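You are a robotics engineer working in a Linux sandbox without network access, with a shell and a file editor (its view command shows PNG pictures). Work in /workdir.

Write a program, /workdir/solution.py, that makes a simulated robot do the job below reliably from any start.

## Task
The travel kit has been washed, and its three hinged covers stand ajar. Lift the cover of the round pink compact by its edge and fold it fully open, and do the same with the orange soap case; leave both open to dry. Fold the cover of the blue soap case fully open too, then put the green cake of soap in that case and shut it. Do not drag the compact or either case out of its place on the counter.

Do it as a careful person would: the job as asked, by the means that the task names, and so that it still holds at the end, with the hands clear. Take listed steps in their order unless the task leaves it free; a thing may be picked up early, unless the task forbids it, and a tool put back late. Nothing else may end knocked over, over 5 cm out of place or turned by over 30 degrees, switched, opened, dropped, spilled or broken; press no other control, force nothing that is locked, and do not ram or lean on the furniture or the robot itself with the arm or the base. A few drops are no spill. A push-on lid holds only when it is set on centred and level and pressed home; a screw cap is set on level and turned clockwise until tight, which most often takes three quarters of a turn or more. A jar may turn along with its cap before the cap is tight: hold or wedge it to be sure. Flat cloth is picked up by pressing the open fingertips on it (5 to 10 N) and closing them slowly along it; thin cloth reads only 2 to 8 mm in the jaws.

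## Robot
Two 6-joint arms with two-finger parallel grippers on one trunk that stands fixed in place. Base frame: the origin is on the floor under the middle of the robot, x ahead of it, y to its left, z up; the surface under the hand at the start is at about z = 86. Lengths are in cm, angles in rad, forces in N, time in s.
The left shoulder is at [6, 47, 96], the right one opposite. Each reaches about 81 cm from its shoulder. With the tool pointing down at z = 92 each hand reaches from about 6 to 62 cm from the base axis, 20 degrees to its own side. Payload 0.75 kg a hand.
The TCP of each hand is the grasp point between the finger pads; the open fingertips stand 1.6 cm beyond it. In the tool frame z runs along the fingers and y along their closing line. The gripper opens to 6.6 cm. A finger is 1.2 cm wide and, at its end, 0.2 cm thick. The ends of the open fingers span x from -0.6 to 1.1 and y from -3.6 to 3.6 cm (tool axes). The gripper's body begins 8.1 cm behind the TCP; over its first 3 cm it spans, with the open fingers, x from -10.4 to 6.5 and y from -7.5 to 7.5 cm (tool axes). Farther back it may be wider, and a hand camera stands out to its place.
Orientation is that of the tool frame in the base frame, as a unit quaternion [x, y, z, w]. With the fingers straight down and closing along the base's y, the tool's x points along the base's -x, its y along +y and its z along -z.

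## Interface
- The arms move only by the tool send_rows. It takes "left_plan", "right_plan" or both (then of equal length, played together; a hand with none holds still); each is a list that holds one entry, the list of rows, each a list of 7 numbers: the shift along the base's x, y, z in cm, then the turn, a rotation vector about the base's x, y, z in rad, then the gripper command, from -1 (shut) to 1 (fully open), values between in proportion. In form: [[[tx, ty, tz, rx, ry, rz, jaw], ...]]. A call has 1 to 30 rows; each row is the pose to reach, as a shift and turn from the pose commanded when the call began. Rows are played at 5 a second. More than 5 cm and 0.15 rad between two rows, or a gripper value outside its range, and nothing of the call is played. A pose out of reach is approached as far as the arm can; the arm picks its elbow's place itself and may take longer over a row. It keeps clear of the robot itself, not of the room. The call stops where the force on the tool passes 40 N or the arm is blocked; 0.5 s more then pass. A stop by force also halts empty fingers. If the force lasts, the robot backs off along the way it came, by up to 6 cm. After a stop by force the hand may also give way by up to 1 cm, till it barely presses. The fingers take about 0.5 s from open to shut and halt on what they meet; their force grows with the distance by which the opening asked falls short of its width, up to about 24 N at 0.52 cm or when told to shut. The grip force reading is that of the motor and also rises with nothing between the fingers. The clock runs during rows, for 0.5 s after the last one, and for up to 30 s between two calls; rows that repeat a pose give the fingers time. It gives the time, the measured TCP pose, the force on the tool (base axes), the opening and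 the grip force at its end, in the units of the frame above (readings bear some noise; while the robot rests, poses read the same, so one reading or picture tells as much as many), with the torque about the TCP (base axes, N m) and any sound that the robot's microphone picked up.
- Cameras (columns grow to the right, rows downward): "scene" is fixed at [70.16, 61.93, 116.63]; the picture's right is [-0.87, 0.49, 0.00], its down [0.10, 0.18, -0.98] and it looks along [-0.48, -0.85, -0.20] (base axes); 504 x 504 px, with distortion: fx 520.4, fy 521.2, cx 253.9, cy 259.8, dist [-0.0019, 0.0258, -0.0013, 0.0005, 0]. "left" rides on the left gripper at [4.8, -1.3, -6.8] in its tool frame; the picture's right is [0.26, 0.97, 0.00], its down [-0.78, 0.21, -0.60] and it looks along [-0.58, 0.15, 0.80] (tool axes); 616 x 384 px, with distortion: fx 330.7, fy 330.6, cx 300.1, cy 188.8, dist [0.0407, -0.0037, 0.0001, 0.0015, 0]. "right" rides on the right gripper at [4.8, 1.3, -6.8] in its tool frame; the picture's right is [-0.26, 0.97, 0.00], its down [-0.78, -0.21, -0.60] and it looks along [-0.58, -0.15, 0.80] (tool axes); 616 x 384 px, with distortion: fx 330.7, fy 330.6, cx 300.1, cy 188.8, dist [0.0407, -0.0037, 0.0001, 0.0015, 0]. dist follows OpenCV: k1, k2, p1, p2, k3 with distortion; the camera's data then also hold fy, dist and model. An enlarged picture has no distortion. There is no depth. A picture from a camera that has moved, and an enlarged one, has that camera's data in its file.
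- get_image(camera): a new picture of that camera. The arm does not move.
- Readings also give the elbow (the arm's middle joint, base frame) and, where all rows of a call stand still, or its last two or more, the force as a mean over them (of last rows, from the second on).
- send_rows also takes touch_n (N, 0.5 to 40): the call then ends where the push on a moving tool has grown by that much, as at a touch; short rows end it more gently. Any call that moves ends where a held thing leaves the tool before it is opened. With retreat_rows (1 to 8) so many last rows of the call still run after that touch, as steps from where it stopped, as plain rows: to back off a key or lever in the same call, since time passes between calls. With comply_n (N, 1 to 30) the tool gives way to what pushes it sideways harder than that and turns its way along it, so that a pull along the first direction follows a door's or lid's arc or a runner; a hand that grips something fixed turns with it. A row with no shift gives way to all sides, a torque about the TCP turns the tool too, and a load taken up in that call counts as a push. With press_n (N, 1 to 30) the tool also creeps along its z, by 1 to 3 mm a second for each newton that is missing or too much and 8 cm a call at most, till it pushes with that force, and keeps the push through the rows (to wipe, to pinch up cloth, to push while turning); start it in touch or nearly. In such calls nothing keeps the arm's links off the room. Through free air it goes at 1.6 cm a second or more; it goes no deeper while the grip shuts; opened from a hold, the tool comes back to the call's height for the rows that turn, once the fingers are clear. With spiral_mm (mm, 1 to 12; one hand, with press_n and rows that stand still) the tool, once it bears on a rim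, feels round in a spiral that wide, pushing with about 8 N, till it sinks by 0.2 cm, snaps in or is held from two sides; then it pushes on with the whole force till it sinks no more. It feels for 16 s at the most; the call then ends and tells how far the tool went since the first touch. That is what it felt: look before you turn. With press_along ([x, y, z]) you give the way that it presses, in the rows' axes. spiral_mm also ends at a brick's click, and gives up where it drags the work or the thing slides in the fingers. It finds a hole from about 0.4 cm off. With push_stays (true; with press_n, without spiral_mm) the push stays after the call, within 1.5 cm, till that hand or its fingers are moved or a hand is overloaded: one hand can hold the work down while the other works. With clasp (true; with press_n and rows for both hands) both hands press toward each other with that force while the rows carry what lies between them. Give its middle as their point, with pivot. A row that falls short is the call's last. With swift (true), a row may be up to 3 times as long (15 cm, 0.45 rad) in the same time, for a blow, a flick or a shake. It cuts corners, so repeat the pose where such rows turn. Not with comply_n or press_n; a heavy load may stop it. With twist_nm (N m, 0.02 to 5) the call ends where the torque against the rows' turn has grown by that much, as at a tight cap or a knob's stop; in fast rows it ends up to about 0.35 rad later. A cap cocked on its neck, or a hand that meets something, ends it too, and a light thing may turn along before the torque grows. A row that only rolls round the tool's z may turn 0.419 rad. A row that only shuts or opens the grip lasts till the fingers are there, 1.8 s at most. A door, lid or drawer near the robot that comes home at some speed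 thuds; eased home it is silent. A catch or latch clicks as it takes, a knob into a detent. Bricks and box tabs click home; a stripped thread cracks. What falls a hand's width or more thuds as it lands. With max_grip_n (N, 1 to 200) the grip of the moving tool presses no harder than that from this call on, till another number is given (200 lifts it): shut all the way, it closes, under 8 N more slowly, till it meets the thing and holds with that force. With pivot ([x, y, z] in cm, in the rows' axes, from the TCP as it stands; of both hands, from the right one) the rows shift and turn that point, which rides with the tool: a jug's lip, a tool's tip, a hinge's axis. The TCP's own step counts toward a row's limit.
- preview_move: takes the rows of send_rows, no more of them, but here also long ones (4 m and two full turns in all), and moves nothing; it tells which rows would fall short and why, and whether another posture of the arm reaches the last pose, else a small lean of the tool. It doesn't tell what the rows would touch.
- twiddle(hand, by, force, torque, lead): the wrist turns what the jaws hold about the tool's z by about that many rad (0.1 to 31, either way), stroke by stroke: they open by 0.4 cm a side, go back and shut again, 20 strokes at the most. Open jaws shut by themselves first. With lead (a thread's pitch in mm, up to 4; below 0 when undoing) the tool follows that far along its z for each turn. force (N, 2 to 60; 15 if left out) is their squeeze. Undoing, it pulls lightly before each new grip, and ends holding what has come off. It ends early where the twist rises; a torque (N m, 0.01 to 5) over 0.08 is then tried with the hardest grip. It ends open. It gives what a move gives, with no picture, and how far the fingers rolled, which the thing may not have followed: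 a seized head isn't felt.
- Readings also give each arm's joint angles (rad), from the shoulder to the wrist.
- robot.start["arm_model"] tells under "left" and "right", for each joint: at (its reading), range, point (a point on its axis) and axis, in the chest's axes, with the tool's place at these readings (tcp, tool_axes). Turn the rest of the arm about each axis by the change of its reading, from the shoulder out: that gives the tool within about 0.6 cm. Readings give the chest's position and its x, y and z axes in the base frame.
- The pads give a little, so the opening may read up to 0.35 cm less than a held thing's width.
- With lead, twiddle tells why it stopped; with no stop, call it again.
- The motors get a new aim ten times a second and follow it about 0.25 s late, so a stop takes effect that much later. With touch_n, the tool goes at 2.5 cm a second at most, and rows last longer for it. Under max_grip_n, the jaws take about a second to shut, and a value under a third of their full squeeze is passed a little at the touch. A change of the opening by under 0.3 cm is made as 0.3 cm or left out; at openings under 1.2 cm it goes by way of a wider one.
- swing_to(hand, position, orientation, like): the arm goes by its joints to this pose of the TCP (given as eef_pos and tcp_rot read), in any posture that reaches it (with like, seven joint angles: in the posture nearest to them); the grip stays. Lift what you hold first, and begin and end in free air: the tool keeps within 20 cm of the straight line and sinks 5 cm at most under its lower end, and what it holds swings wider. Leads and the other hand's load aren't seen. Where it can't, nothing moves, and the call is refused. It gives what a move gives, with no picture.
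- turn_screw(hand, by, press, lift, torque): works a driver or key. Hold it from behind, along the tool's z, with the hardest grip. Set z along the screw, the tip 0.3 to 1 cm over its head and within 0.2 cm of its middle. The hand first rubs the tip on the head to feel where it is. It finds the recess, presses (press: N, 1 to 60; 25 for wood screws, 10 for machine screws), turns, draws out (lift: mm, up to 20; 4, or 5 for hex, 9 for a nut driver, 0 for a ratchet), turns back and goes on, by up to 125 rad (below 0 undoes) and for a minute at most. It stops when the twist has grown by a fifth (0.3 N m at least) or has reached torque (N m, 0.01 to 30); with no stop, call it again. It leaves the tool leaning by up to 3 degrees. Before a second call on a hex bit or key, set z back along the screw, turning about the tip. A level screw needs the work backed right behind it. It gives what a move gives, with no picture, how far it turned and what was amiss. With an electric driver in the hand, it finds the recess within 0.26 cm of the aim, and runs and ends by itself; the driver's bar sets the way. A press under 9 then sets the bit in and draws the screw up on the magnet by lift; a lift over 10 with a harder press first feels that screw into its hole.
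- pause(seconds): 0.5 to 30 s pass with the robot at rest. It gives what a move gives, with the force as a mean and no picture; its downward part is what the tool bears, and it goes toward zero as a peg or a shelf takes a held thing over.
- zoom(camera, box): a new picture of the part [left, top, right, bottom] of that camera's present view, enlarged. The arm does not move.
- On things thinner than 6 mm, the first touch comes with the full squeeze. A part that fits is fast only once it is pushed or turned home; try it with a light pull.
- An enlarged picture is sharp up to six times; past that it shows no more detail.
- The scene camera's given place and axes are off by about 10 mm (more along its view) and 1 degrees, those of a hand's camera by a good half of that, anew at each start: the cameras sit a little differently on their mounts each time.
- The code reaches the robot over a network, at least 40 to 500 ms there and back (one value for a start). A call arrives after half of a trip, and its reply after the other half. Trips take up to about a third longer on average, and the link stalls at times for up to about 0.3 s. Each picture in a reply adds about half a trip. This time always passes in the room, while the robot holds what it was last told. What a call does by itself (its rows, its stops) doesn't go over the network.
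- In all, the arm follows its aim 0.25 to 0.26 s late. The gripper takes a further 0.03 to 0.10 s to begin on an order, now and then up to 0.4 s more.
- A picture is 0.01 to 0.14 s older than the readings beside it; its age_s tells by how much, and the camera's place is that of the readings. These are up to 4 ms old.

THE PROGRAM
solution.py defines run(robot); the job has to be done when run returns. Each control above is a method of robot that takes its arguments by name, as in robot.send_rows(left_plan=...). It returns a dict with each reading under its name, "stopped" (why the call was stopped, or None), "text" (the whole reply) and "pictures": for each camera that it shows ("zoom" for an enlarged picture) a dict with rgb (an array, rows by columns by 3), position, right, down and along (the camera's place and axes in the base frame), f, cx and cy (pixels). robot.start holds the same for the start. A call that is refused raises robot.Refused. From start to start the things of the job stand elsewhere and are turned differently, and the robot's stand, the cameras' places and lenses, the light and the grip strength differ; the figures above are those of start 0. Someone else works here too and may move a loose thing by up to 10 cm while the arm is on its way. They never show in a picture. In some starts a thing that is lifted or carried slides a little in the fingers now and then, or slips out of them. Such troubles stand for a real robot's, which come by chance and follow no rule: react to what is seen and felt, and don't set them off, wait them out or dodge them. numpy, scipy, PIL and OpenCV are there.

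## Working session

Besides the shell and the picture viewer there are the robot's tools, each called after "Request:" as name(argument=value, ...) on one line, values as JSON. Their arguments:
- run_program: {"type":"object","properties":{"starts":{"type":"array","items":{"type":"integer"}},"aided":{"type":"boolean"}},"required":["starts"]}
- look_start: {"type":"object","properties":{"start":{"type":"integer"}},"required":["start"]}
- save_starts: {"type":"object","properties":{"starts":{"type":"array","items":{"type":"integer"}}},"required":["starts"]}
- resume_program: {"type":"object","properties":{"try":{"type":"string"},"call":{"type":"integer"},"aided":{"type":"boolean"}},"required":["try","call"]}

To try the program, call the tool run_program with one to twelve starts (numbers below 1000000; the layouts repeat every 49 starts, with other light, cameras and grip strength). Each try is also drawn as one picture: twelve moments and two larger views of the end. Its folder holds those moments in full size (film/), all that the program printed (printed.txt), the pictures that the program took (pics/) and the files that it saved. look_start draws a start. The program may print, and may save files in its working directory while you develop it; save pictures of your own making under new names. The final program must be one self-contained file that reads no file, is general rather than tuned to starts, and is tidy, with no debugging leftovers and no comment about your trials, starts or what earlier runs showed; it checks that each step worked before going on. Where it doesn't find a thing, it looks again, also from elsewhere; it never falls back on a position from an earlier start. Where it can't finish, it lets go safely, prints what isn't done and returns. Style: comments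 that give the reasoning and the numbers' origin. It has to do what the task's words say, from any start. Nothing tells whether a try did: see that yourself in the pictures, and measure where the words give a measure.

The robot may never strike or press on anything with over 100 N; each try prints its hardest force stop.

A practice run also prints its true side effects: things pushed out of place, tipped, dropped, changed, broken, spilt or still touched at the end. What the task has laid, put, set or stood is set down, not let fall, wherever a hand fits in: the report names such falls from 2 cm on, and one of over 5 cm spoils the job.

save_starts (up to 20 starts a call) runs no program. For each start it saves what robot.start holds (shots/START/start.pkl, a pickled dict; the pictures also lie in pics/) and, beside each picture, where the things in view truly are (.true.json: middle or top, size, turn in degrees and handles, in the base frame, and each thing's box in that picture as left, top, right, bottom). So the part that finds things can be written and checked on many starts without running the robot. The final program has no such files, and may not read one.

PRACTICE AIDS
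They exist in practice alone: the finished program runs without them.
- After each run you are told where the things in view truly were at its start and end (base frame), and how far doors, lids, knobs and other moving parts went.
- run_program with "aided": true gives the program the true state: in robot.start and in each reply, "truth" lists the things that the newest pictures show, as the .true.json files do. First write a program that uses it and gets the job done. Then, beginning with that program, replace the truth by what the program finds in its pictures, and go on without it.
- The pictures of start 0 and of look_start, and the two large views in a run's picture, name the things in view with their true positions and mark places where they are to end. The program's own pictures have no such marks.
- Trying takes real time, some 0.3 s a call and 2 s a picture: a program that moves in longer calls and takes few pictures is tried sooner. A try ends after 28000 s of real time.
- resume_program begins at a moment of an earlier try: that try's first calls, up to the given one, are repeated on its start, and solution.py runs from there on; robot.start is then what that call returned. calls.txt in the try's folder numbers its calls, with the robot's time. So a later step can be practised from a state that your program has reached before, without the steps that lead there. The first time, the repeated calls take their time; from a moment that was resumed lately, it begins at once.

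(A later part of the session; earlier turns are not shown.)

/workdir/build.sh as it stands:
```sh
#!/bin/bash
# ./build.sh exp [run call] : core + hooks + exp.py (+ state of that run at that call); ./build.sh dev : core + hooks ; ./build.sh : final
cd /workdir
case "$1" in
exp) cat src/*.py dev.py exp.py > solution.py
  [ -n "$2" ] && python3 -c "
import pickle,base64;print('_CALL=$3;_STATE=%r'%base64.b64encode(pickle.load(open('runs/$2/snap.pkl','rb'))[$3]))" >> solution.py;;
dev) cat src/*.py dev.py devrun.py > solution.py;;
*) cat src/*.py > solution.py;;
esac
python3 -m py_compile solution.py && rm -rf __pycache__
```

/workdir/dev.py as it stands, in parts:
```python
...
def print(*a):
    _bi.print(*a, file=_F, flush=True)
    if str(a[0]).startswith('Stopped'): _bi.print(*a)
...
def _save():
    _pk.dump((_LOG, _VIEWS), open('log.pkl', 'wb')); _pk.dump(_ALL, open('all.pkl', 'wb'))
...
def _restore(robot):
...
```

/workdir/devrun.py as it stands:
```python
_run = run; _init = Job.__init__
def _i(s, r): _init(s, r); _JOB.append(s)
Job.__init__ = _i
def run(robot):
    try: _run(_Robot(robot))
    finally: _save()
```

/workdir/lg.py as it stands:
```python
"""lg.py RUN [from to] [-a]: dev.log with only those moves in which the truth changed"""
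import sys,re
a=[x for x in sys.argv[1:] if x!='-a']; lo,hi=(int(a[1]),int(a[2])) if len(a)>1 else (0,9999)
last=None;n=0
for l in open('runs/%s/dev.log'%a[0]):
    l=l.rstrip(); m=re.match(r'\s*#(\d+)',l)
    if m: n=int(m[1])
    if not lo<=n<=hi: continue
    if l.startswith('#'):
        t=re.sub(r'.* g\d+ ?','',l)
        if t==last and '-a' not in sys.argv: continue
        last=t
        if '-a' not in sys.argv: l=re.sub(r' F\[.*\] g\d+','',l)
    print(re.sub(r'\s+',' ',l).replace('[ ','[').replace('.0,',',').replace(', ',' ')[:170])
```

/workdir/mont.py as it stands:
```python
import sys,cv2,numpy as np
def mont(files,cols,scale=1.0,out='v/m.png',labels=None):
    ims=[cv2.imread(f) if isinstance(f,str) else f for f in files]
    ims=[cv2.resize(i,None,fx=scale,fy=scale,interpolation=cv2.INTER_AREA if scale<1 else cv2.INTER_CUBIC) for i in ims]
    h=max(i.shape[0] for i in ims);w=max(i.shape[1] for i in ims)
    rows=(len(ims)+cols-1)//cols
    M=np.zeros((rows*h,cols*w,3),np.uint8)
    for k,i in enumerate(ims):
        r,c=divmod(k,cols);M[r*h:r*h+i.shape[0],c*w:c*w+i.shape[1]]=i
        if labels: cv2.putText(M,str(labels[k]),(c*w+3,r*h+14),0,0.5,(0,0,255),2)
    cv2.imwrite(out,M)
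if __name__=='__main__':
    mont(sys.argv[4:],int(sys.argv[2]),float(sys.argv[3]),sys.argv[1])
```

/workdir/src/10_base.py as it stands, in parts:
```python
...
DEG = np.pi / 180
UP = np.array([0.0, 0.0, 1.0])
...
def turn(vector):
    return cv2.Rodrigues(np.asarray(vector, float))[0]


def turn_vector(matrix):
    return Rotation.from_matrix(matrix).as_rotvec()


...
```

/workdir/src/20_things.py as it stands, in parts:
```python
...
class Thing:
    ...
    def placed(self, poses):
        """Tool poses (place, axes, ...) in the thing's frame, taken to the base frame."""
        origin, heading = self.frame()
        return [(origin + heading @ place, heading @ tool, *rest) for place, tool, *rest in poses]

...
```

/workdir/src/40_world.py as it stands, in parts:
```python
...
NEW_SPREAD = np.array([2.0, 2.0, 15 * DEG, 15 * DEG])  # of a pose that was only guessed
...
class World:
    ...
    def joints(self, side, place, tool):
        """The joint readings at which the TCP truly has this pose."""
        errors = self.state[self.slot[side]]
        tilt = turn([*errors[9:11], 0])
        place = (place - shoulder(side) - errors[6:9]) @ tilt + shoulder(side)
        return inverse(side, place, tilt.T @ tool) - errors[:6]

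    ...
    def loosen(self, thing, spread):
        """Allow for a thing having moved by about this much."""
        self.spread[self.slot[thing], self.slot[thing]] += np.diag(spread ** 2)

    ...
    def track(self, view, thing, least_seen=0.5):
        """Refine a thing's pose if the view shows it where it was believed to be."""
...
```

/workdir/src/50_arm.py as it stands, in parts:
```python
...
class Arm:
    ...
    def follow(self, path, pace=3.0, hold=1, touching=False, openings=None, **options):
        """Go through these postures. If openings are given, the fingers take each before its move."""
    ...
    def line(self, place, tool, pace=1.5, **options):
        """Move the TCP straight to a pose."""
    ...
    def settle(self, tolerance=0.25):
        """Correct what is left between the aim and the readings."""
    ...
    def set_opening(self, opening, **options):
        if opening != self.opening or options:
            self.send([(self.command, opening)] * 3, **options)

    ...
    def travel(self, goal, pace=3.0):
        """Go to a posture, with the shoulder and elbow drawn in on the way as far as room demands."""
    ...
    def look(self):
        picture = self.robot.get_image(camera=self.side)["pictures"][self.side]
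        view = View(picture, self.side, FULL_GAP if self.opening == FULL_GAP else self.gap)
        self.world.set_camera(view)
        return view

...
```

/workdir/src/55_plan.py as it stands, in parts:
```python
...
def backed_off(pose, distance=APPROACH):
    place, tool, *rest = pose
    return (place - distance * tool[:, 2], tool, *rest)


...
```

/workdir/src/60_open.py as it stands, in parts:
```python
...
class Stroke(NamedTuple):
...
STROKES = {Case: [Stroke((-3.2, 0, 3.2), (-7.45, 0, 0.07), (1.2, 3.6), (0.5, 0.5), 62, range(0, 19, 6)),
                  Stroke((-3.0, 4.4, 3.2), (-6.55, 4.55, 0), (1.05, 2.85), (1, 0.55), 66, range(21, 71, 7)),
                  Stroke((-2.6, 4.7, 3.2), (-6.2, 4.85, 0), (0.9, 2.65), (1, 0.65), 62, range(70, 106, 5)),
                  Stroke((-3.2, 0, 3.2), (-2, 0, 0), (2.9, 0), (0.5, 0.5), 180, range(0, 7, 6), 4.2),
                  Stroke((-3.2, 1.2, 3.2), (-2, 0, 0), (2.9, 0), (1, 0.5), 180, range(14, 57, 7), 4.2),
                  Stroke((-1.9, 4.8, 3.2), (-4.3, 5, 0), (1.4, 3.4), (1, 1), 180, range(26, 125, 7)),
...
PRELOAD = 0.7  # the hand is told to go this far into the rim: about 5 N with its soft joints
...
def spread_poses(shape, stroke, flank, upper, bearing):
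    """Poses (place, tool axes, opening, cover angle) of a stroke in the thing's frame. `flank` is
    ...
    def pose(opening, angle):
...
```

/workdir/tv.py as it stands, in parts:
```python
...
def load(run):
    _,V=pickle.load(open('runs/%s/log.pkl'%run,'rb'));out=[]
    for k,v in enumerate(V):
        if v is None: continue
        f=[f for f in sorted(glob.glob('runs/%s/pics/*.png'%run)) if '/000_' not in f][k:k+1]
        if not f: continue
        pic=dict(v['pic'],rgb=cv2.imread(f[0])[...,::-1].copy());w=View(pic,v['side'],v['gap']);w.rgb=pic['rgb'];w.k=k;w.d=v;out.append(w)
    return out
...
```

View /workdir/v/m.png

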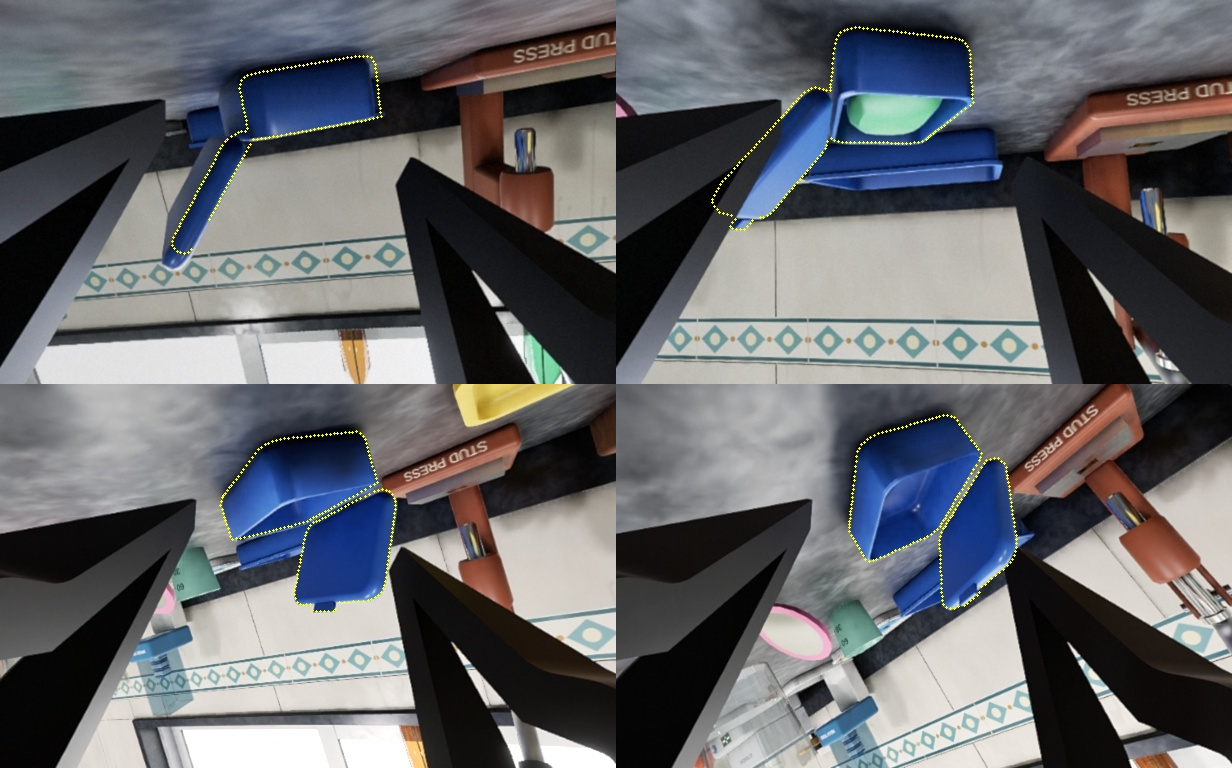

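```bash
cd /workdir && python3 lg.py 023_start8 103 162 | cut -c1-130; echo; python3 lg.py 023_start7 102 124 | cut -c1-130;  echo; python3 lg.py 023_start3 102 158 | cut -c1-130
```

```text
#103 e[0 0 1] gap 6.6/6.6 53.1 8.8 87.6 31 0 29.8 |
 #106 view 17 blue case q 0.76 seen 1.00 est [52.74 8.96 31.36 30.59] chg [-0.19 -0.03 -0.12] true [53.1 8.8 87.6 31 0 29.8]
 #109 entry 18 blue case q 0.90 seen 0.42 est [52.85 9.03 31.72 30.17] chg [0.16 0.11 -0.07] true [53.1 8.8 87.6 31 0 29.8]
#112 e[1 1 4] gap 0.0/0.0 53.2 8.9 87.6 31 0 29.8 |
#114 e[2 -1 8] gap 1.3/1.3 53.4 8.6 87.6 30 0 36.8 |
#116 e[1 -1 8] gap 2.1/2.1 53.3 8.6 87.6 30 0 39.2 |
#117 e[0 0 9] gap 2.4/2.4 53.2 8.7 87.6 28 0 41.6 |
#118 e[1 1 11] gap 2.8/2.8 53.1 8.9 87.6 26 0 43.8 |
#119 e[0 1 12] gap 3.2/3.2 53 9.1 87.6 24 0 43.9 |
#120 e[0 1 10] gap 3.6/3.6 53 9.1 87.6 23 0 46.6 |
#121 e[1 0 12] gap 4.0/4.0 53 9.1 87.6 23 0 50.1 |
#122 e[2 -1 11] gap 4.3/4.3 52.9 9.1 87.6 22 0 51.9 |
#123 e[4 -2 11] gap 4.7/4.7 52.9 9.1 87.6 22 0 54.3 |
#124 e[1 1 3] gap 4.3/4.3 52.8 9.5 87.6 20 0 54.3 |
 #129 view 19 blue case q 0.72 seen 0.96 est [52.52 9.64 20.51 54.88] chg [-0.37 0.67 0.02] true [52.8 9.5 87.6 20 0 54.3]
plan blue case left [6. 1. 1. 89. 0.9 0.22 -0.12 0.02 3.97]
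 #134 view 20 blue case q 0.57 seen 1.00 est [52.48 9.63 20.19 55.22] chg [-0.11 -0.02 0. ] true [52.8 9.5 87.6 20 0 54.3]
 #137 entry 21 blue case q 0.79 seen 0.69 est [52.5 9.61 20.51 54.92] chg [0.02 -0.03 -0.06] true [52.8 9.5 87.6 20 0 54.3]
#140 e[1 0 5] gap 0.0/0.0 52.9 9.5 87.6 20 0 54.3 |
#141 e[1 0 7] gap 0.0/0.0 52.9 9.5 87.6 20 1 54.3 |
#142 e[0 -3 7] gap 1.3/1.3 53.4 8.7 87.6 12 0 61.9 |
#144 e[1 -3 7] gap 2.1/2.1 53.4 8.7 87.6 12 0 61.8 |
#145 e[1 -3 7] gap 2.4/2.4 53.5 8.6 87.6 12 0 64.5 |
#146 e[0 -2 7] gap 2.8/2.8 53.4 8.7 87.6 11 0 68.6 |
#147 e[0 -2 8] gap 3.1/3.2 53.4 8.7 87.6 11 0 72.1 |
#148 e[0 -2 7] gap 3.5/3.6 53.5 8.7 87.6 10 0 77 |
#149 e[0 -1 7] gap 3.9/3.9 53.5 8.7 87.6 10 0 82.7 |
#150 e[1 -1 8] gap 4.3/4.3 53.5 8.7 87.6 10 0 89 |
#151 e[1 -1 7] gap 4.7/4.7 53.5 8.7 87.6 10 0 96.6 |
#152 e[1 -1 8] gap 5.1/5.1 53.5 8.6 87.6 9 0 104.5 |
#153 e[1 -2 7] gap 5.4/5.5 53.5 8.6 87.6 9 0 112.6 |
#154 e[0 -2 7] gap 5.8/5.8 53.5 8.5 87.6 9 0 130 |
#155 e[1 -2 10] gap 6.2/6.2 53.4 8.8 87.8 9 4 130 |
#156 e[1 0 2] gap 5.8/5.8 53.4 8.9 87.8 8 3 130 |
#158 e[-1 1 1] gap 0.0/0.0 53.4 8.8 87.6 8 0 130 |
 #161 view 22 blue case q 0.66 seen 0.99 est [52.94 9.05 9.46 130.14] chg [0.48 -0.62 0.07] true [53.4 8.8 87.6 8 0 130.0]
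plan soap left cost 0.35 direct

#102 e[1 -1 -1] gap 6.6/6.6 57.9 1.3 87.6 -50 0 29.8 |
 #103 view 17 blue case q 0.63 seen 1.00 est [58.14 1.31 -49.96 30.34] chg [0.01 -0.05 -0.09] true [57.9 1.3 87.6 -50 0 29.8]
 #106 entry 18 blue case q 0.85 seen 0.67 est [58.1 1.33 -49.72 30.07] chg [-0.05 0.02 0.08] true [57.9 1.3 87.6 -50 0 29.8]
#109 e[0 -1 6] gap 0.0/0.0 58 1.3 87.6 -50 0 29.8 |
#110 e[0 -3 9] gap 1.3/1.3 57.8 1 87.6 -50 0 37.1 |
#111 e[0 -2 8] gap 1.7/1.7 57.8 1 87.6 -51 0 37.2 |
#112 e[0 0 8] gap 2.1/2.1 57.7 1.1 87.6 -52 0 39.6 |
#113 e[1 -1 12] gap 2.5/2.4 57.9 1.1 87.6 -54 0 42.8 |
#114 e[1 0 11] gap 2.8/2.8 58.1 1.3 87.6 -56 0 42.9 |
#115 e[1 -1 10] gap 3.2/3.2 58.1 1.4 87.6 -57 0 43.5 |
#116 e[1 -1 10] gap 3.5/3.6 58.2 1.4 87.6 -58 0 46.9 |
#117 e[0 -2 10] gap 3.9/4.0 58.1 1.3 87.6 -58 0 50.6 |
#118 e[1 -2 9] gap 4.3/4.3 58.1 1.3 87.6 -58 0 54.4 |
#119 e[1 -2 10] gap 4.7/4.7 58.2 1.4 87.6 -59 0 57.8 |

#102 e[1 0 1] gap 6.6/6.6 50.2 3.5 87.6 52 0 29.8 |
 #105 view 17 blue case q 0.84 seen 1.00 est [50.25 3.83 51.37 29.98] chg [-0.05 0.39 0.18] true [50.2 3.5 87.6 52 0 29.8]
 #108 entry 18 blue case q 0.90 seen 0.40 est [50.2 3.8 51.42 29.91] chg [-0.07 -0.04 0.01] true [50.2 3.5 87.6 52 0 29.8]
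#112 e[0 1 4] gap 0.0/0.0 50.2 3.6 87.6 52 0 29.8 |
#114 e[1 2 8] gap 1.2/1.3 50.3 3.6 87.6 52 0 43.3 |
#115 e[0 1 8] gap 1.6/1.7 50.2 3.5 87.8 52 2 43.3 |
#116 e[-1 0 8] gap 2.1/2.1 50.2 3.5 87.6 52 0 43.3 |
#117 e[0 0 9] gap 2.5/2.4 50.2 3.4 87.6 52 0 44.3 |
#118 e[0 -1 7] gap 2.8/2.8 50.2 3.4 87.6 52 0 47.6 |
#119 e[0 0 7] gap 3.2/3.2 50.2 3.4 87.6 52 0 50.8 |
#120 e[0 0 8] gap 3.5/3.6 50.2 3.4 87.6 52 0 54.2 |
#121 e[1 -1 7] gap 3.9/4.0 50.3 3.4 87.6 52 0 58.3 |
#122 e[1 0 8] gap 4.3/4.4 50.3 3.4 87.6 52 0 62.5 |
#123 e[1 -1 7] gap 4.7/4.7 50.3 3.3 87.7 51 1 66.7 |
#124 e[-1 1 1] gap 4.3/4.3 50.3 3.3 87.6 51 0 66.7 |
 #129 view 19 blue case q 0.73 seen 1.00 est [50.31 3.68 51.21 66.7 ] chg [0.11 -0.13 -0. ] true [50.3 3.3 87.6 51 0 66.7]
plan blue case right [6. 1. 1. 61. 0.92 0.31 2.85 0.04 0.48]
 #131 view 20 blue case q 0.85 seen 1.00 est [50.3 3.72 50.87 66.81] chg [-0.06 0.06 -0.05] true [50.3 3.3 87.6 51 0 66.7]
 #135 entry 21 blue case q 0.83 seen 0.53 est [50.26 3.73 50.78 66.42] chg [-0.07 0.01 0.07] true [50.3 3.3 87.6 51 0 66.7]
#140 e[1 -1 7] gap 1.3/1.3 50 3 87.6 52 0 74.9 |
#141 e[0 0 6] gap 1.7/1.7 50 2.8 87.6 52 0 75 |
#142 e[0 1 6] gap 2.1/2.0 50 2.8 87.6 51 0 75.8 |
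#143 e[2 -1 5] gap 2.4/2.4 50 2.8 87.6 51 0 77.2 |
#144 e[1 -1 5] gap 2.8/2.8 50 2.7 87.6 50 0 81 |
#145 e[0 -1 5] gap 3.2/3.2 49.9 2.6 87.6 49 0 84.6 |
#146 e[1 -1 4] gap 3.6/3.5 49.7 2.6 87.6 48 0 86.9 |
#147 e[1 -1 3] gap 3.9/3.9 49.7 2.6 87.6 46 0 89.8 |
#148 e[0 -1 3] gap 4.3/4.3 49.5 2.5 87.6 45 0 94.2 |
#149 e[0 0 3] gap 4.7/4.7 49.4 2.5 87.7 43 1 97 |
#150 e[0 0 2] gap 5.0/5.0 49.5 2.5 87.6 43 1 104.6 |
#151 e[0 0 3] gap 5.5/5.4 49.5 2.5 87.7 43 1 112 |
#152 e[1 -1 4] gap 5.8/5.8 49.3 2.7 87.7 45 1 126.8 |
#153 e[2 0 7] gap 6.1/6.2 49.1 2.9 87.8 48 3 130 |
#154 e[0 0 1] gap 5.7/5.7 49.1 2.9 87.6 47 0 130 |
```

```bash
cd /workdir && cat exp.py | head -30; grep -n "^10[3-9]\|^11[0-2]" runs/023_start8/calls.txt; python3 -c "
import pickle;print(list(pickle.load(open('runs/023_start8/snap.pkl','rb'))))"; wc -l runs/023_start8/calls.txt; ls runs/023_start8/pics | grep png | tr '\n' ' '
```

```text
def run(robot):
    try:
        J = _restore(robot); W = J.world; b = W.blue
        _VERB[0] = [b]
        J.arms[1].in_step = False
        W.reset(W.soap, [*b.pose[:3], 0])
        J.move_cover(b, 0)
    finally: _save()
103:103 213.4 s send_rows
104:104 218.0 s send_rows
105:105 219.6 s send_rows
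106:106 219.8 s get_image
107:107 221.8 s send_rows
108:108 223.6 s send_rows
109:109 223.9 s get_image
110:110 225.5 s send_rows
111:111 227.1 s send_rows
112:112 228.2 s send_rows
[24, 49, 54, 75, 77, 101, 106, 129, 134, 161, 164, 166, 177, 186, 188, 200, 209, 211, 227, 232, 241, 246, 259]
261 runs/023_start8/calls.txt
000_left.png 000_right.png 000_scene.png 008_left.png 010_left.png 013_left.png 015_left.png 019_right.png 021_right.png 024_right.png 027_right.png 031_right.png 035_right.png 063_right.png 070_left.png 073_left.png 095_left.png 097_left.png 101_left.png 125_left.png 131_right.png 135_right.png 157_right.png 163_left.png 166_left.png 193_left.png 196_left.png 198_left.png 201_left.png 210_left.png 213_left.png 215_left.png 217_left.png 220_left.png 222_left.png 225_left.png 235_left.png 238_left.png 240_left.png 242_left.png 245_left.png 247_left.png 249_left.png 256_left.png 264_left.png 270_left.png 272_left.png 280_left.png 286_left.png 289_left.png 300_left.png 
```

```bash
cd /workdir && cat > exp.py <<'E'
def run(robot):
    try:
        J = _restore(robot); W = J.world; b = W.blue; r = J.robot
        _VERB[0] = [b]
        sc = r.get_image(camera='scene')['pictures']['scene']
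        d = np.array([*b.pose[:2], 90]) - sc['position']; u = d @ np.array(sc['right']) / (d @ np.array(sc['along'])) * sc['f'] + sc['cx']; v = d @ np.array(sc['down']) / (d @ np.array(sc['along'])) * sc['f'] + sc['cy']
        box = [int(u - 70), int(v - 70), int(u + 70), int(v + 70)]
        arm = J.arms[1]; st = STROKES[Case][1]
        import inspect
        P = spread_poses(Case, st, 1, 1, 49 * DEG)
        place, tool, _, _ = b.placed([backed_off(P[0])])[0]
        arm.set_opening(0); arm.travel(arm.joints(place, tool), pace=2)
        W.loosen(b, NEW_SPREAD / 12); W.track(arm.look(), b, least_seen=0.15)
        P = b.placed(P); place, tool = P[0][:2]
        arm.line(place - 1.5 * tool[:, 2] + 0.15 * UP, tool); arm.settle(); arm.line(place + 0.15 * UP, tool, pace=0.7)
        r.zoom(camera='scene', box=box)
        arm.line(place - PRELOAD * UP, tool, touching=True)
        r.zoom(camera='scene', box=box)
        sw = turn_vector(P[1][1] @ P[0][1].T)
        S = [(P[0][0] + k * (P[1][0] - P[0][0]), turn(k * sw) @ P[0][1], 1.3 * k, 0) for k in (1/3, 2/3)] + P[1:]
        for k, (place, tool, opening, a) in enumerate(S):
            print('model %.1f' % (a / DEG))
            arm.follow([arm.joints(place - PRELOAD * UP, tool)], openings=[opening], touching=True)
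            if k in (0, 2, 4, 6, 8, 11): r.zoom(camera='scene', box=box)
    finally: _save()
E
./build.sh exp 023_start8 106
```

```text
(no output)
```

Request:
resume_program(try="023_start8", call=106, aided=true)

```text
start 8: the program ran to its end; ended at 252 s after 27 calls; force stops 0; side effects: none; picture: runs/024_start8/film.png
truly, at the start (base frame, cm): compact lid middle [46.5, -15.5, 90.0], turned to 50.0 degrees (shut 0.0, open 125.0); soap case lid middle [52.7, 9.4, 91.5], turned to 29.8 degrees (shut 0.0, open 130.0); soap case lid middle [35.7, 17.5, 91.5], turned to 29.8 degrees (shut 0.0, open 130.0); cake of soap middle [35.3, 1.8, 87.3], turned 179.0 degrees; soap case middle [53.1, 8.8, 87.6], turned 31.0 degrees; soap case middle [35.0, 17.5, 87.6], turned -90.0 degrees; powder compact middle [45.0, -15.5, 86.5], turned -90.0 degrees; press stud middle [51.6, 21.5, 86.7], turned -96.0 degrees; press stud middle [51.5, 24.2, 86.7], turned -100.0 degrees; press stud middle [51.8, 26.8, 86.7], turned -88.0 degrees; press stud middle [54.1, 21.6, 86.7], turned -91.0 degrees; stud tray middle [53.9, 23.0, 86.7], turned -90.0 degrees; press stud middle [54.1, 24.4, 86.7], turned -100.0 degrees; press stud middle [54.2, 26.9, 86.7], turned -99.0 degrees; tailor chalk middle [49.9, 35.9, 86.3], turned 20.0 degrees; press lever middle [67.7, 14.0, 114.3], turned to -0.0 degrees (shut 0.0, open 38.0)
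truly, at the end (base frame, cm): compact lid middle [50.9, -14.9, 89.8], turned to 125.0 degrees (shut 0.0, open 125.0); soap case lid middle [52.1, 10.8, 92.2], turned to 49.2 degrees (shut 0.0, open 130.0); soap case lid middle [41.2, 17.2, 91.6], turned to 130.0 degrees (shut 0.0, open 130.0); cake of soap middle [35.3, 1.8, 87.3], turned 179.0 degrees; soap case middle [52.6, 9.3, 87.6], turned 18.0 degrees; press stud middle [51.6, 21.5, 86.7], turned -96.0 degrees; press stud middle [54.1, 21.6, 86.7], turned -91.0 degrees; stud tray middle [53.9, 23.0, 86.7], turned -90.0 degrees; press stud middle [51.5, 24.2, 86.7], turned -100.0 degrees; press stud middle [54.1, 24.4, 86.7], turned -100.0 degrees; soap case middle [35.2, 17.2, 87.6], turned -90.0 degrees; press stud middle [51.8, 26.8, 86.7], turned -88.0 degrees; powder compact middle [45.1, -15.4, 86.5], turned -85.0 degrees; press stud middle [54.2, 26.9, 86.7], turned -99.0 degrees; press ram middle [75.4, 14.0, 101.1], slid to 0.0 (shut 0.0, open 3.8); press lever middle [67.7, 14.0, 114.3], turned to -0.0 degrees (shut 0.0, open 38.0)
truly, parts that move: compact lid turns from 0 (shut) to 125 (open) degrees: 50 at the start, 50 to 125 on the way, 125 at the end; soap case lid turns from 0 (shut) to 130 (open) degrees: 29.8 at the start, 29.8 to 29.8 on the way, 29.8 at the end; soap case lid turns from 0 (shut) to 130 (open) degrees: 29.8 at the start, 29.8 to 29.8 on the way, 29.8 at the end; press lever turns from 0 (shut) to 38 (open) degrees: -0 at the start, -0 to -0 on the way, -0 at the end; peg jaw turns from 0 (shut) to 22 (open) degrees: -0 at the start, -0 to -0 on the way, -0 at the end; platform third drawer slides from 0 (shut) to 346 (open) mm: 0 at the start, 0 to 0 on the way, 0 at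 the end; peg jaw turns from 0 (shut) to 22 (open) degrees: -0 at the start, -0 to -0 on the way, -0 at the end; peg jaw turns from 0 (shut) to 22 (open) degrees: -0 at the start, -0 to -0 on the way, -0 at the end
```

```bash
cd /workdir && cut -c1-110 runs/024_start8/dev.log | tr '\n' ' ' | sed 's/model/\nmodel/g; s/  */ /g'; python3 mont.py v/m.png 4 0.75 $(ls runs/024_start8/pics/*zoom*.png)
```

```text
#109 e[ 1 0 -1] gap 0.0/0.0 F[-20 -15 -1] g26 53.1 8.8 87.6 31 0 29.8 | #110 entry 50 blue case q 0.90 seen 0.41 est [52.84 9.03 31.48 30.09] chg [ 0.16 0.11 -0.05] true [53.1, 8. #111 e[ 0 0 -2] gap 0.0/0.0 F[-20 -18 0] g26 53.1 8.8 87.6 31 0 29.8 | #112 e[ 1 -1 -1] gap 0.0/0.0 F[-21 -19 0] g25 53.1 8.8 87.6 31 0 29.8 | #114 e[1 0 4] gap 0.0/0.0 F[ 0 -1 8] g26 53.1 8.8 87.6 31 0 29.8 | 
model 0.0 #116 e[ 0 -1 5] gap 0.4/0.4 F[21 19 -2] g0 53.2 8.4 87.6 31 0 33.5 | 
model 0.0 #118 e[ 0 -2 4] gap 0.8/0.9 F[21 18 -3] g0 53.3 8.3 87.6 31 0 33.5 | 
model 34.6 #119 e[ 1 -1 5] gap 1.3/1.3 F[20 18 -4] g0 53.3 8.3 87.6 31 0 37.3 | 
model 37.7 #121 e[ 1 -1 4] gap 1.6/1.7 F[20 17 -4] g0 53.3 8.4 87.6 30 0 37.3 | 
model 40.9 #122 e[ 2 -1 7] gap 2.0/2.1 F[18 14 -4] g0 53.3 8.4 87.6 29 0 40 | 
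model 44.3 #124 e[0 0 5] gap 2.4/2.4 F[-4 -4 -6] g0 53.1 8.5 87.6 27 0 42.3 | 
model 47.7 #125 e[0 1 8] gap 2.8/2.8 F[-3 -4 -6] g0 53.1 8.7 87.6 25 0 44.8 | 
model 51.1 #127 e[0 1 8] gap 3.2/3.2 F[-7 -6 -5] g0 52.9 8.9 87.6 23 0 45.2 | 
model 54.7 #128 e[0 0 9] gap 3.6/3.6 F[-7 -6 -5] g0 52.9 9 87.6 22 0 47.1 | 
model 58.4 #130 e[0 0 8] gap 3.9/4.0 F[-2 -3 -6] g0 52.7 9.1 87.6 20 0 47.3 | 
model 62.1 #131 e[ 0 -1 1] gap 4.3/4.3 F[-15 -15 1] g0 52.7 9.2 87.6 19 0 49.2 | 
model 65.9 #132 e[ 0 0 -1] gap 4.7/4.7 F[-19 -18 0] g0 52.6 9.3 87.6 18 0 49.2 | 
```

View /workdir/v/m.png

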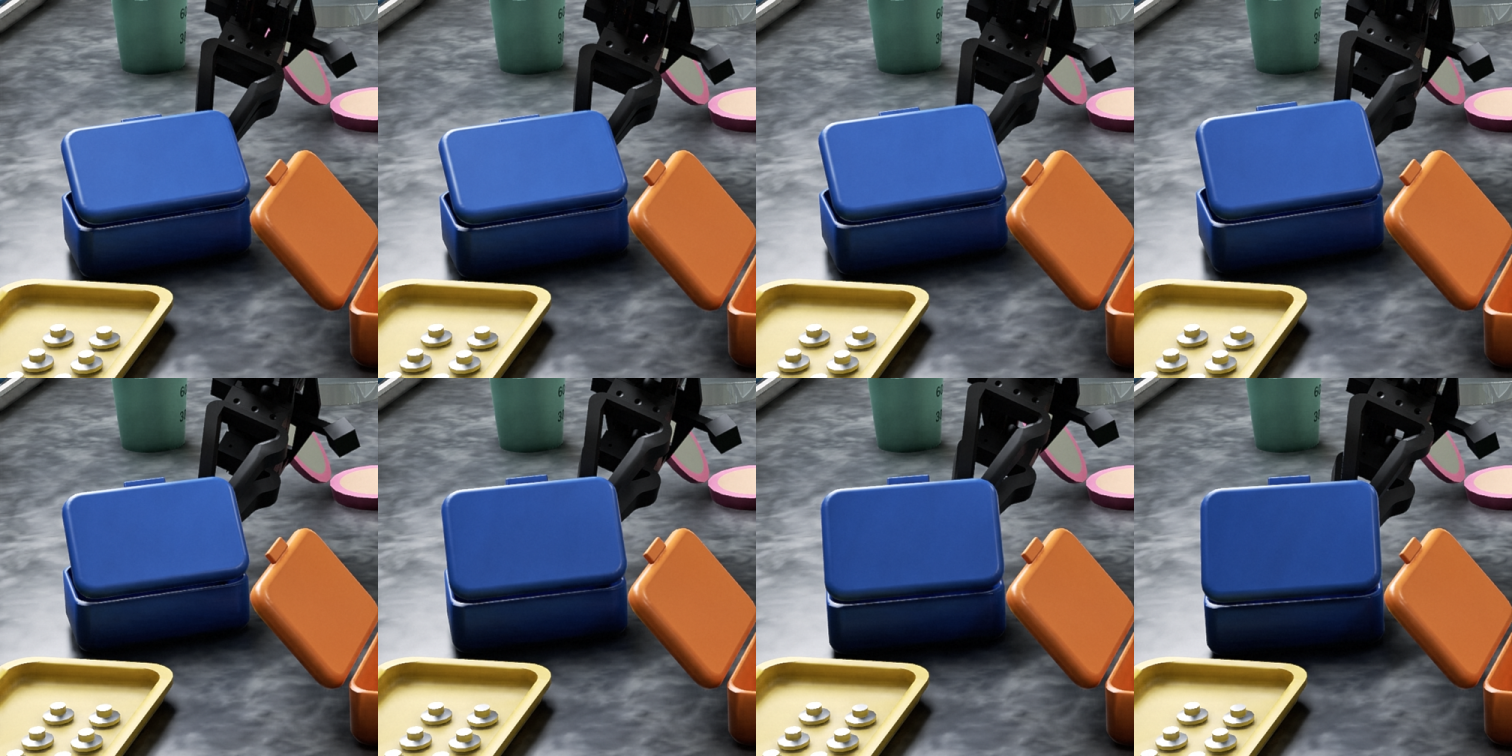

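```bash
cd /workdir && ls && wc -l src/*.py && cat build.sh
```

```text
ba.py
ba2.py
build.sh
calib_fing.py
calib_shape.py
clutter.py
col.py
dev.py
devrun.py
ed.py
exp.py
exp_full.py
fing.pkl
fing.py
geo.py
kin.py
lay.py
layouts.pkl
lg.py
lib0.py
meas.pkl
mont.py
pics
plot.py
reach.py
runs
search.py
search2.py
search3.py
shape.pkl
shots
sm.py
solution.py
src
start0
summ.py
t1.py
t2.py
t3.py
t4.py
t5.py
t6.py
t7.py
tc.py
tcov.py
tcov2.py
tfam.py
tfind.py
tfind2.py
tforce.py
tlag.py
top.py
tplan.py
tshut.py
tshut2.py
tsoap.py
tstroke.py
tv.py
twhy.py
v
vis0.py
  153 src/10_base.py
  138 src/20_things.py
  254 src/30_vision.py
  190 src/40_world.py
  214 src/50_arm.py
   41 src/55_plan.py
   94 src/60_open.py
  132 src/62_soap.py
   61 src/64_shut.py
  231 src/70_job.py
 1508 total
#!/bin/bash
# ./build.sh exp [run call] : core + hooks + exp.py (+ state of that run at that call); ./build.sh dev : core + hooks ; ./build.sh : final
cd /workdir
case "$1" in
exp) cat src/*.py dev.py exp.py > solution.py
  [ -n "$2" ] && python3 -c "
import pickle,base64;print('_CALL=$3;_STATE=%r'%base64.b64encode(pickle.load(open('runs/$2/snap.pkl','rb'))[$3]))" >> solution.py;;
dev) cat src/*.py dev.py devrun.py > solution.py;;
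*) cat src/*.py > solution.py;;
esac
python3 -m py_compile solution.py && rm -rf __pycache__
```

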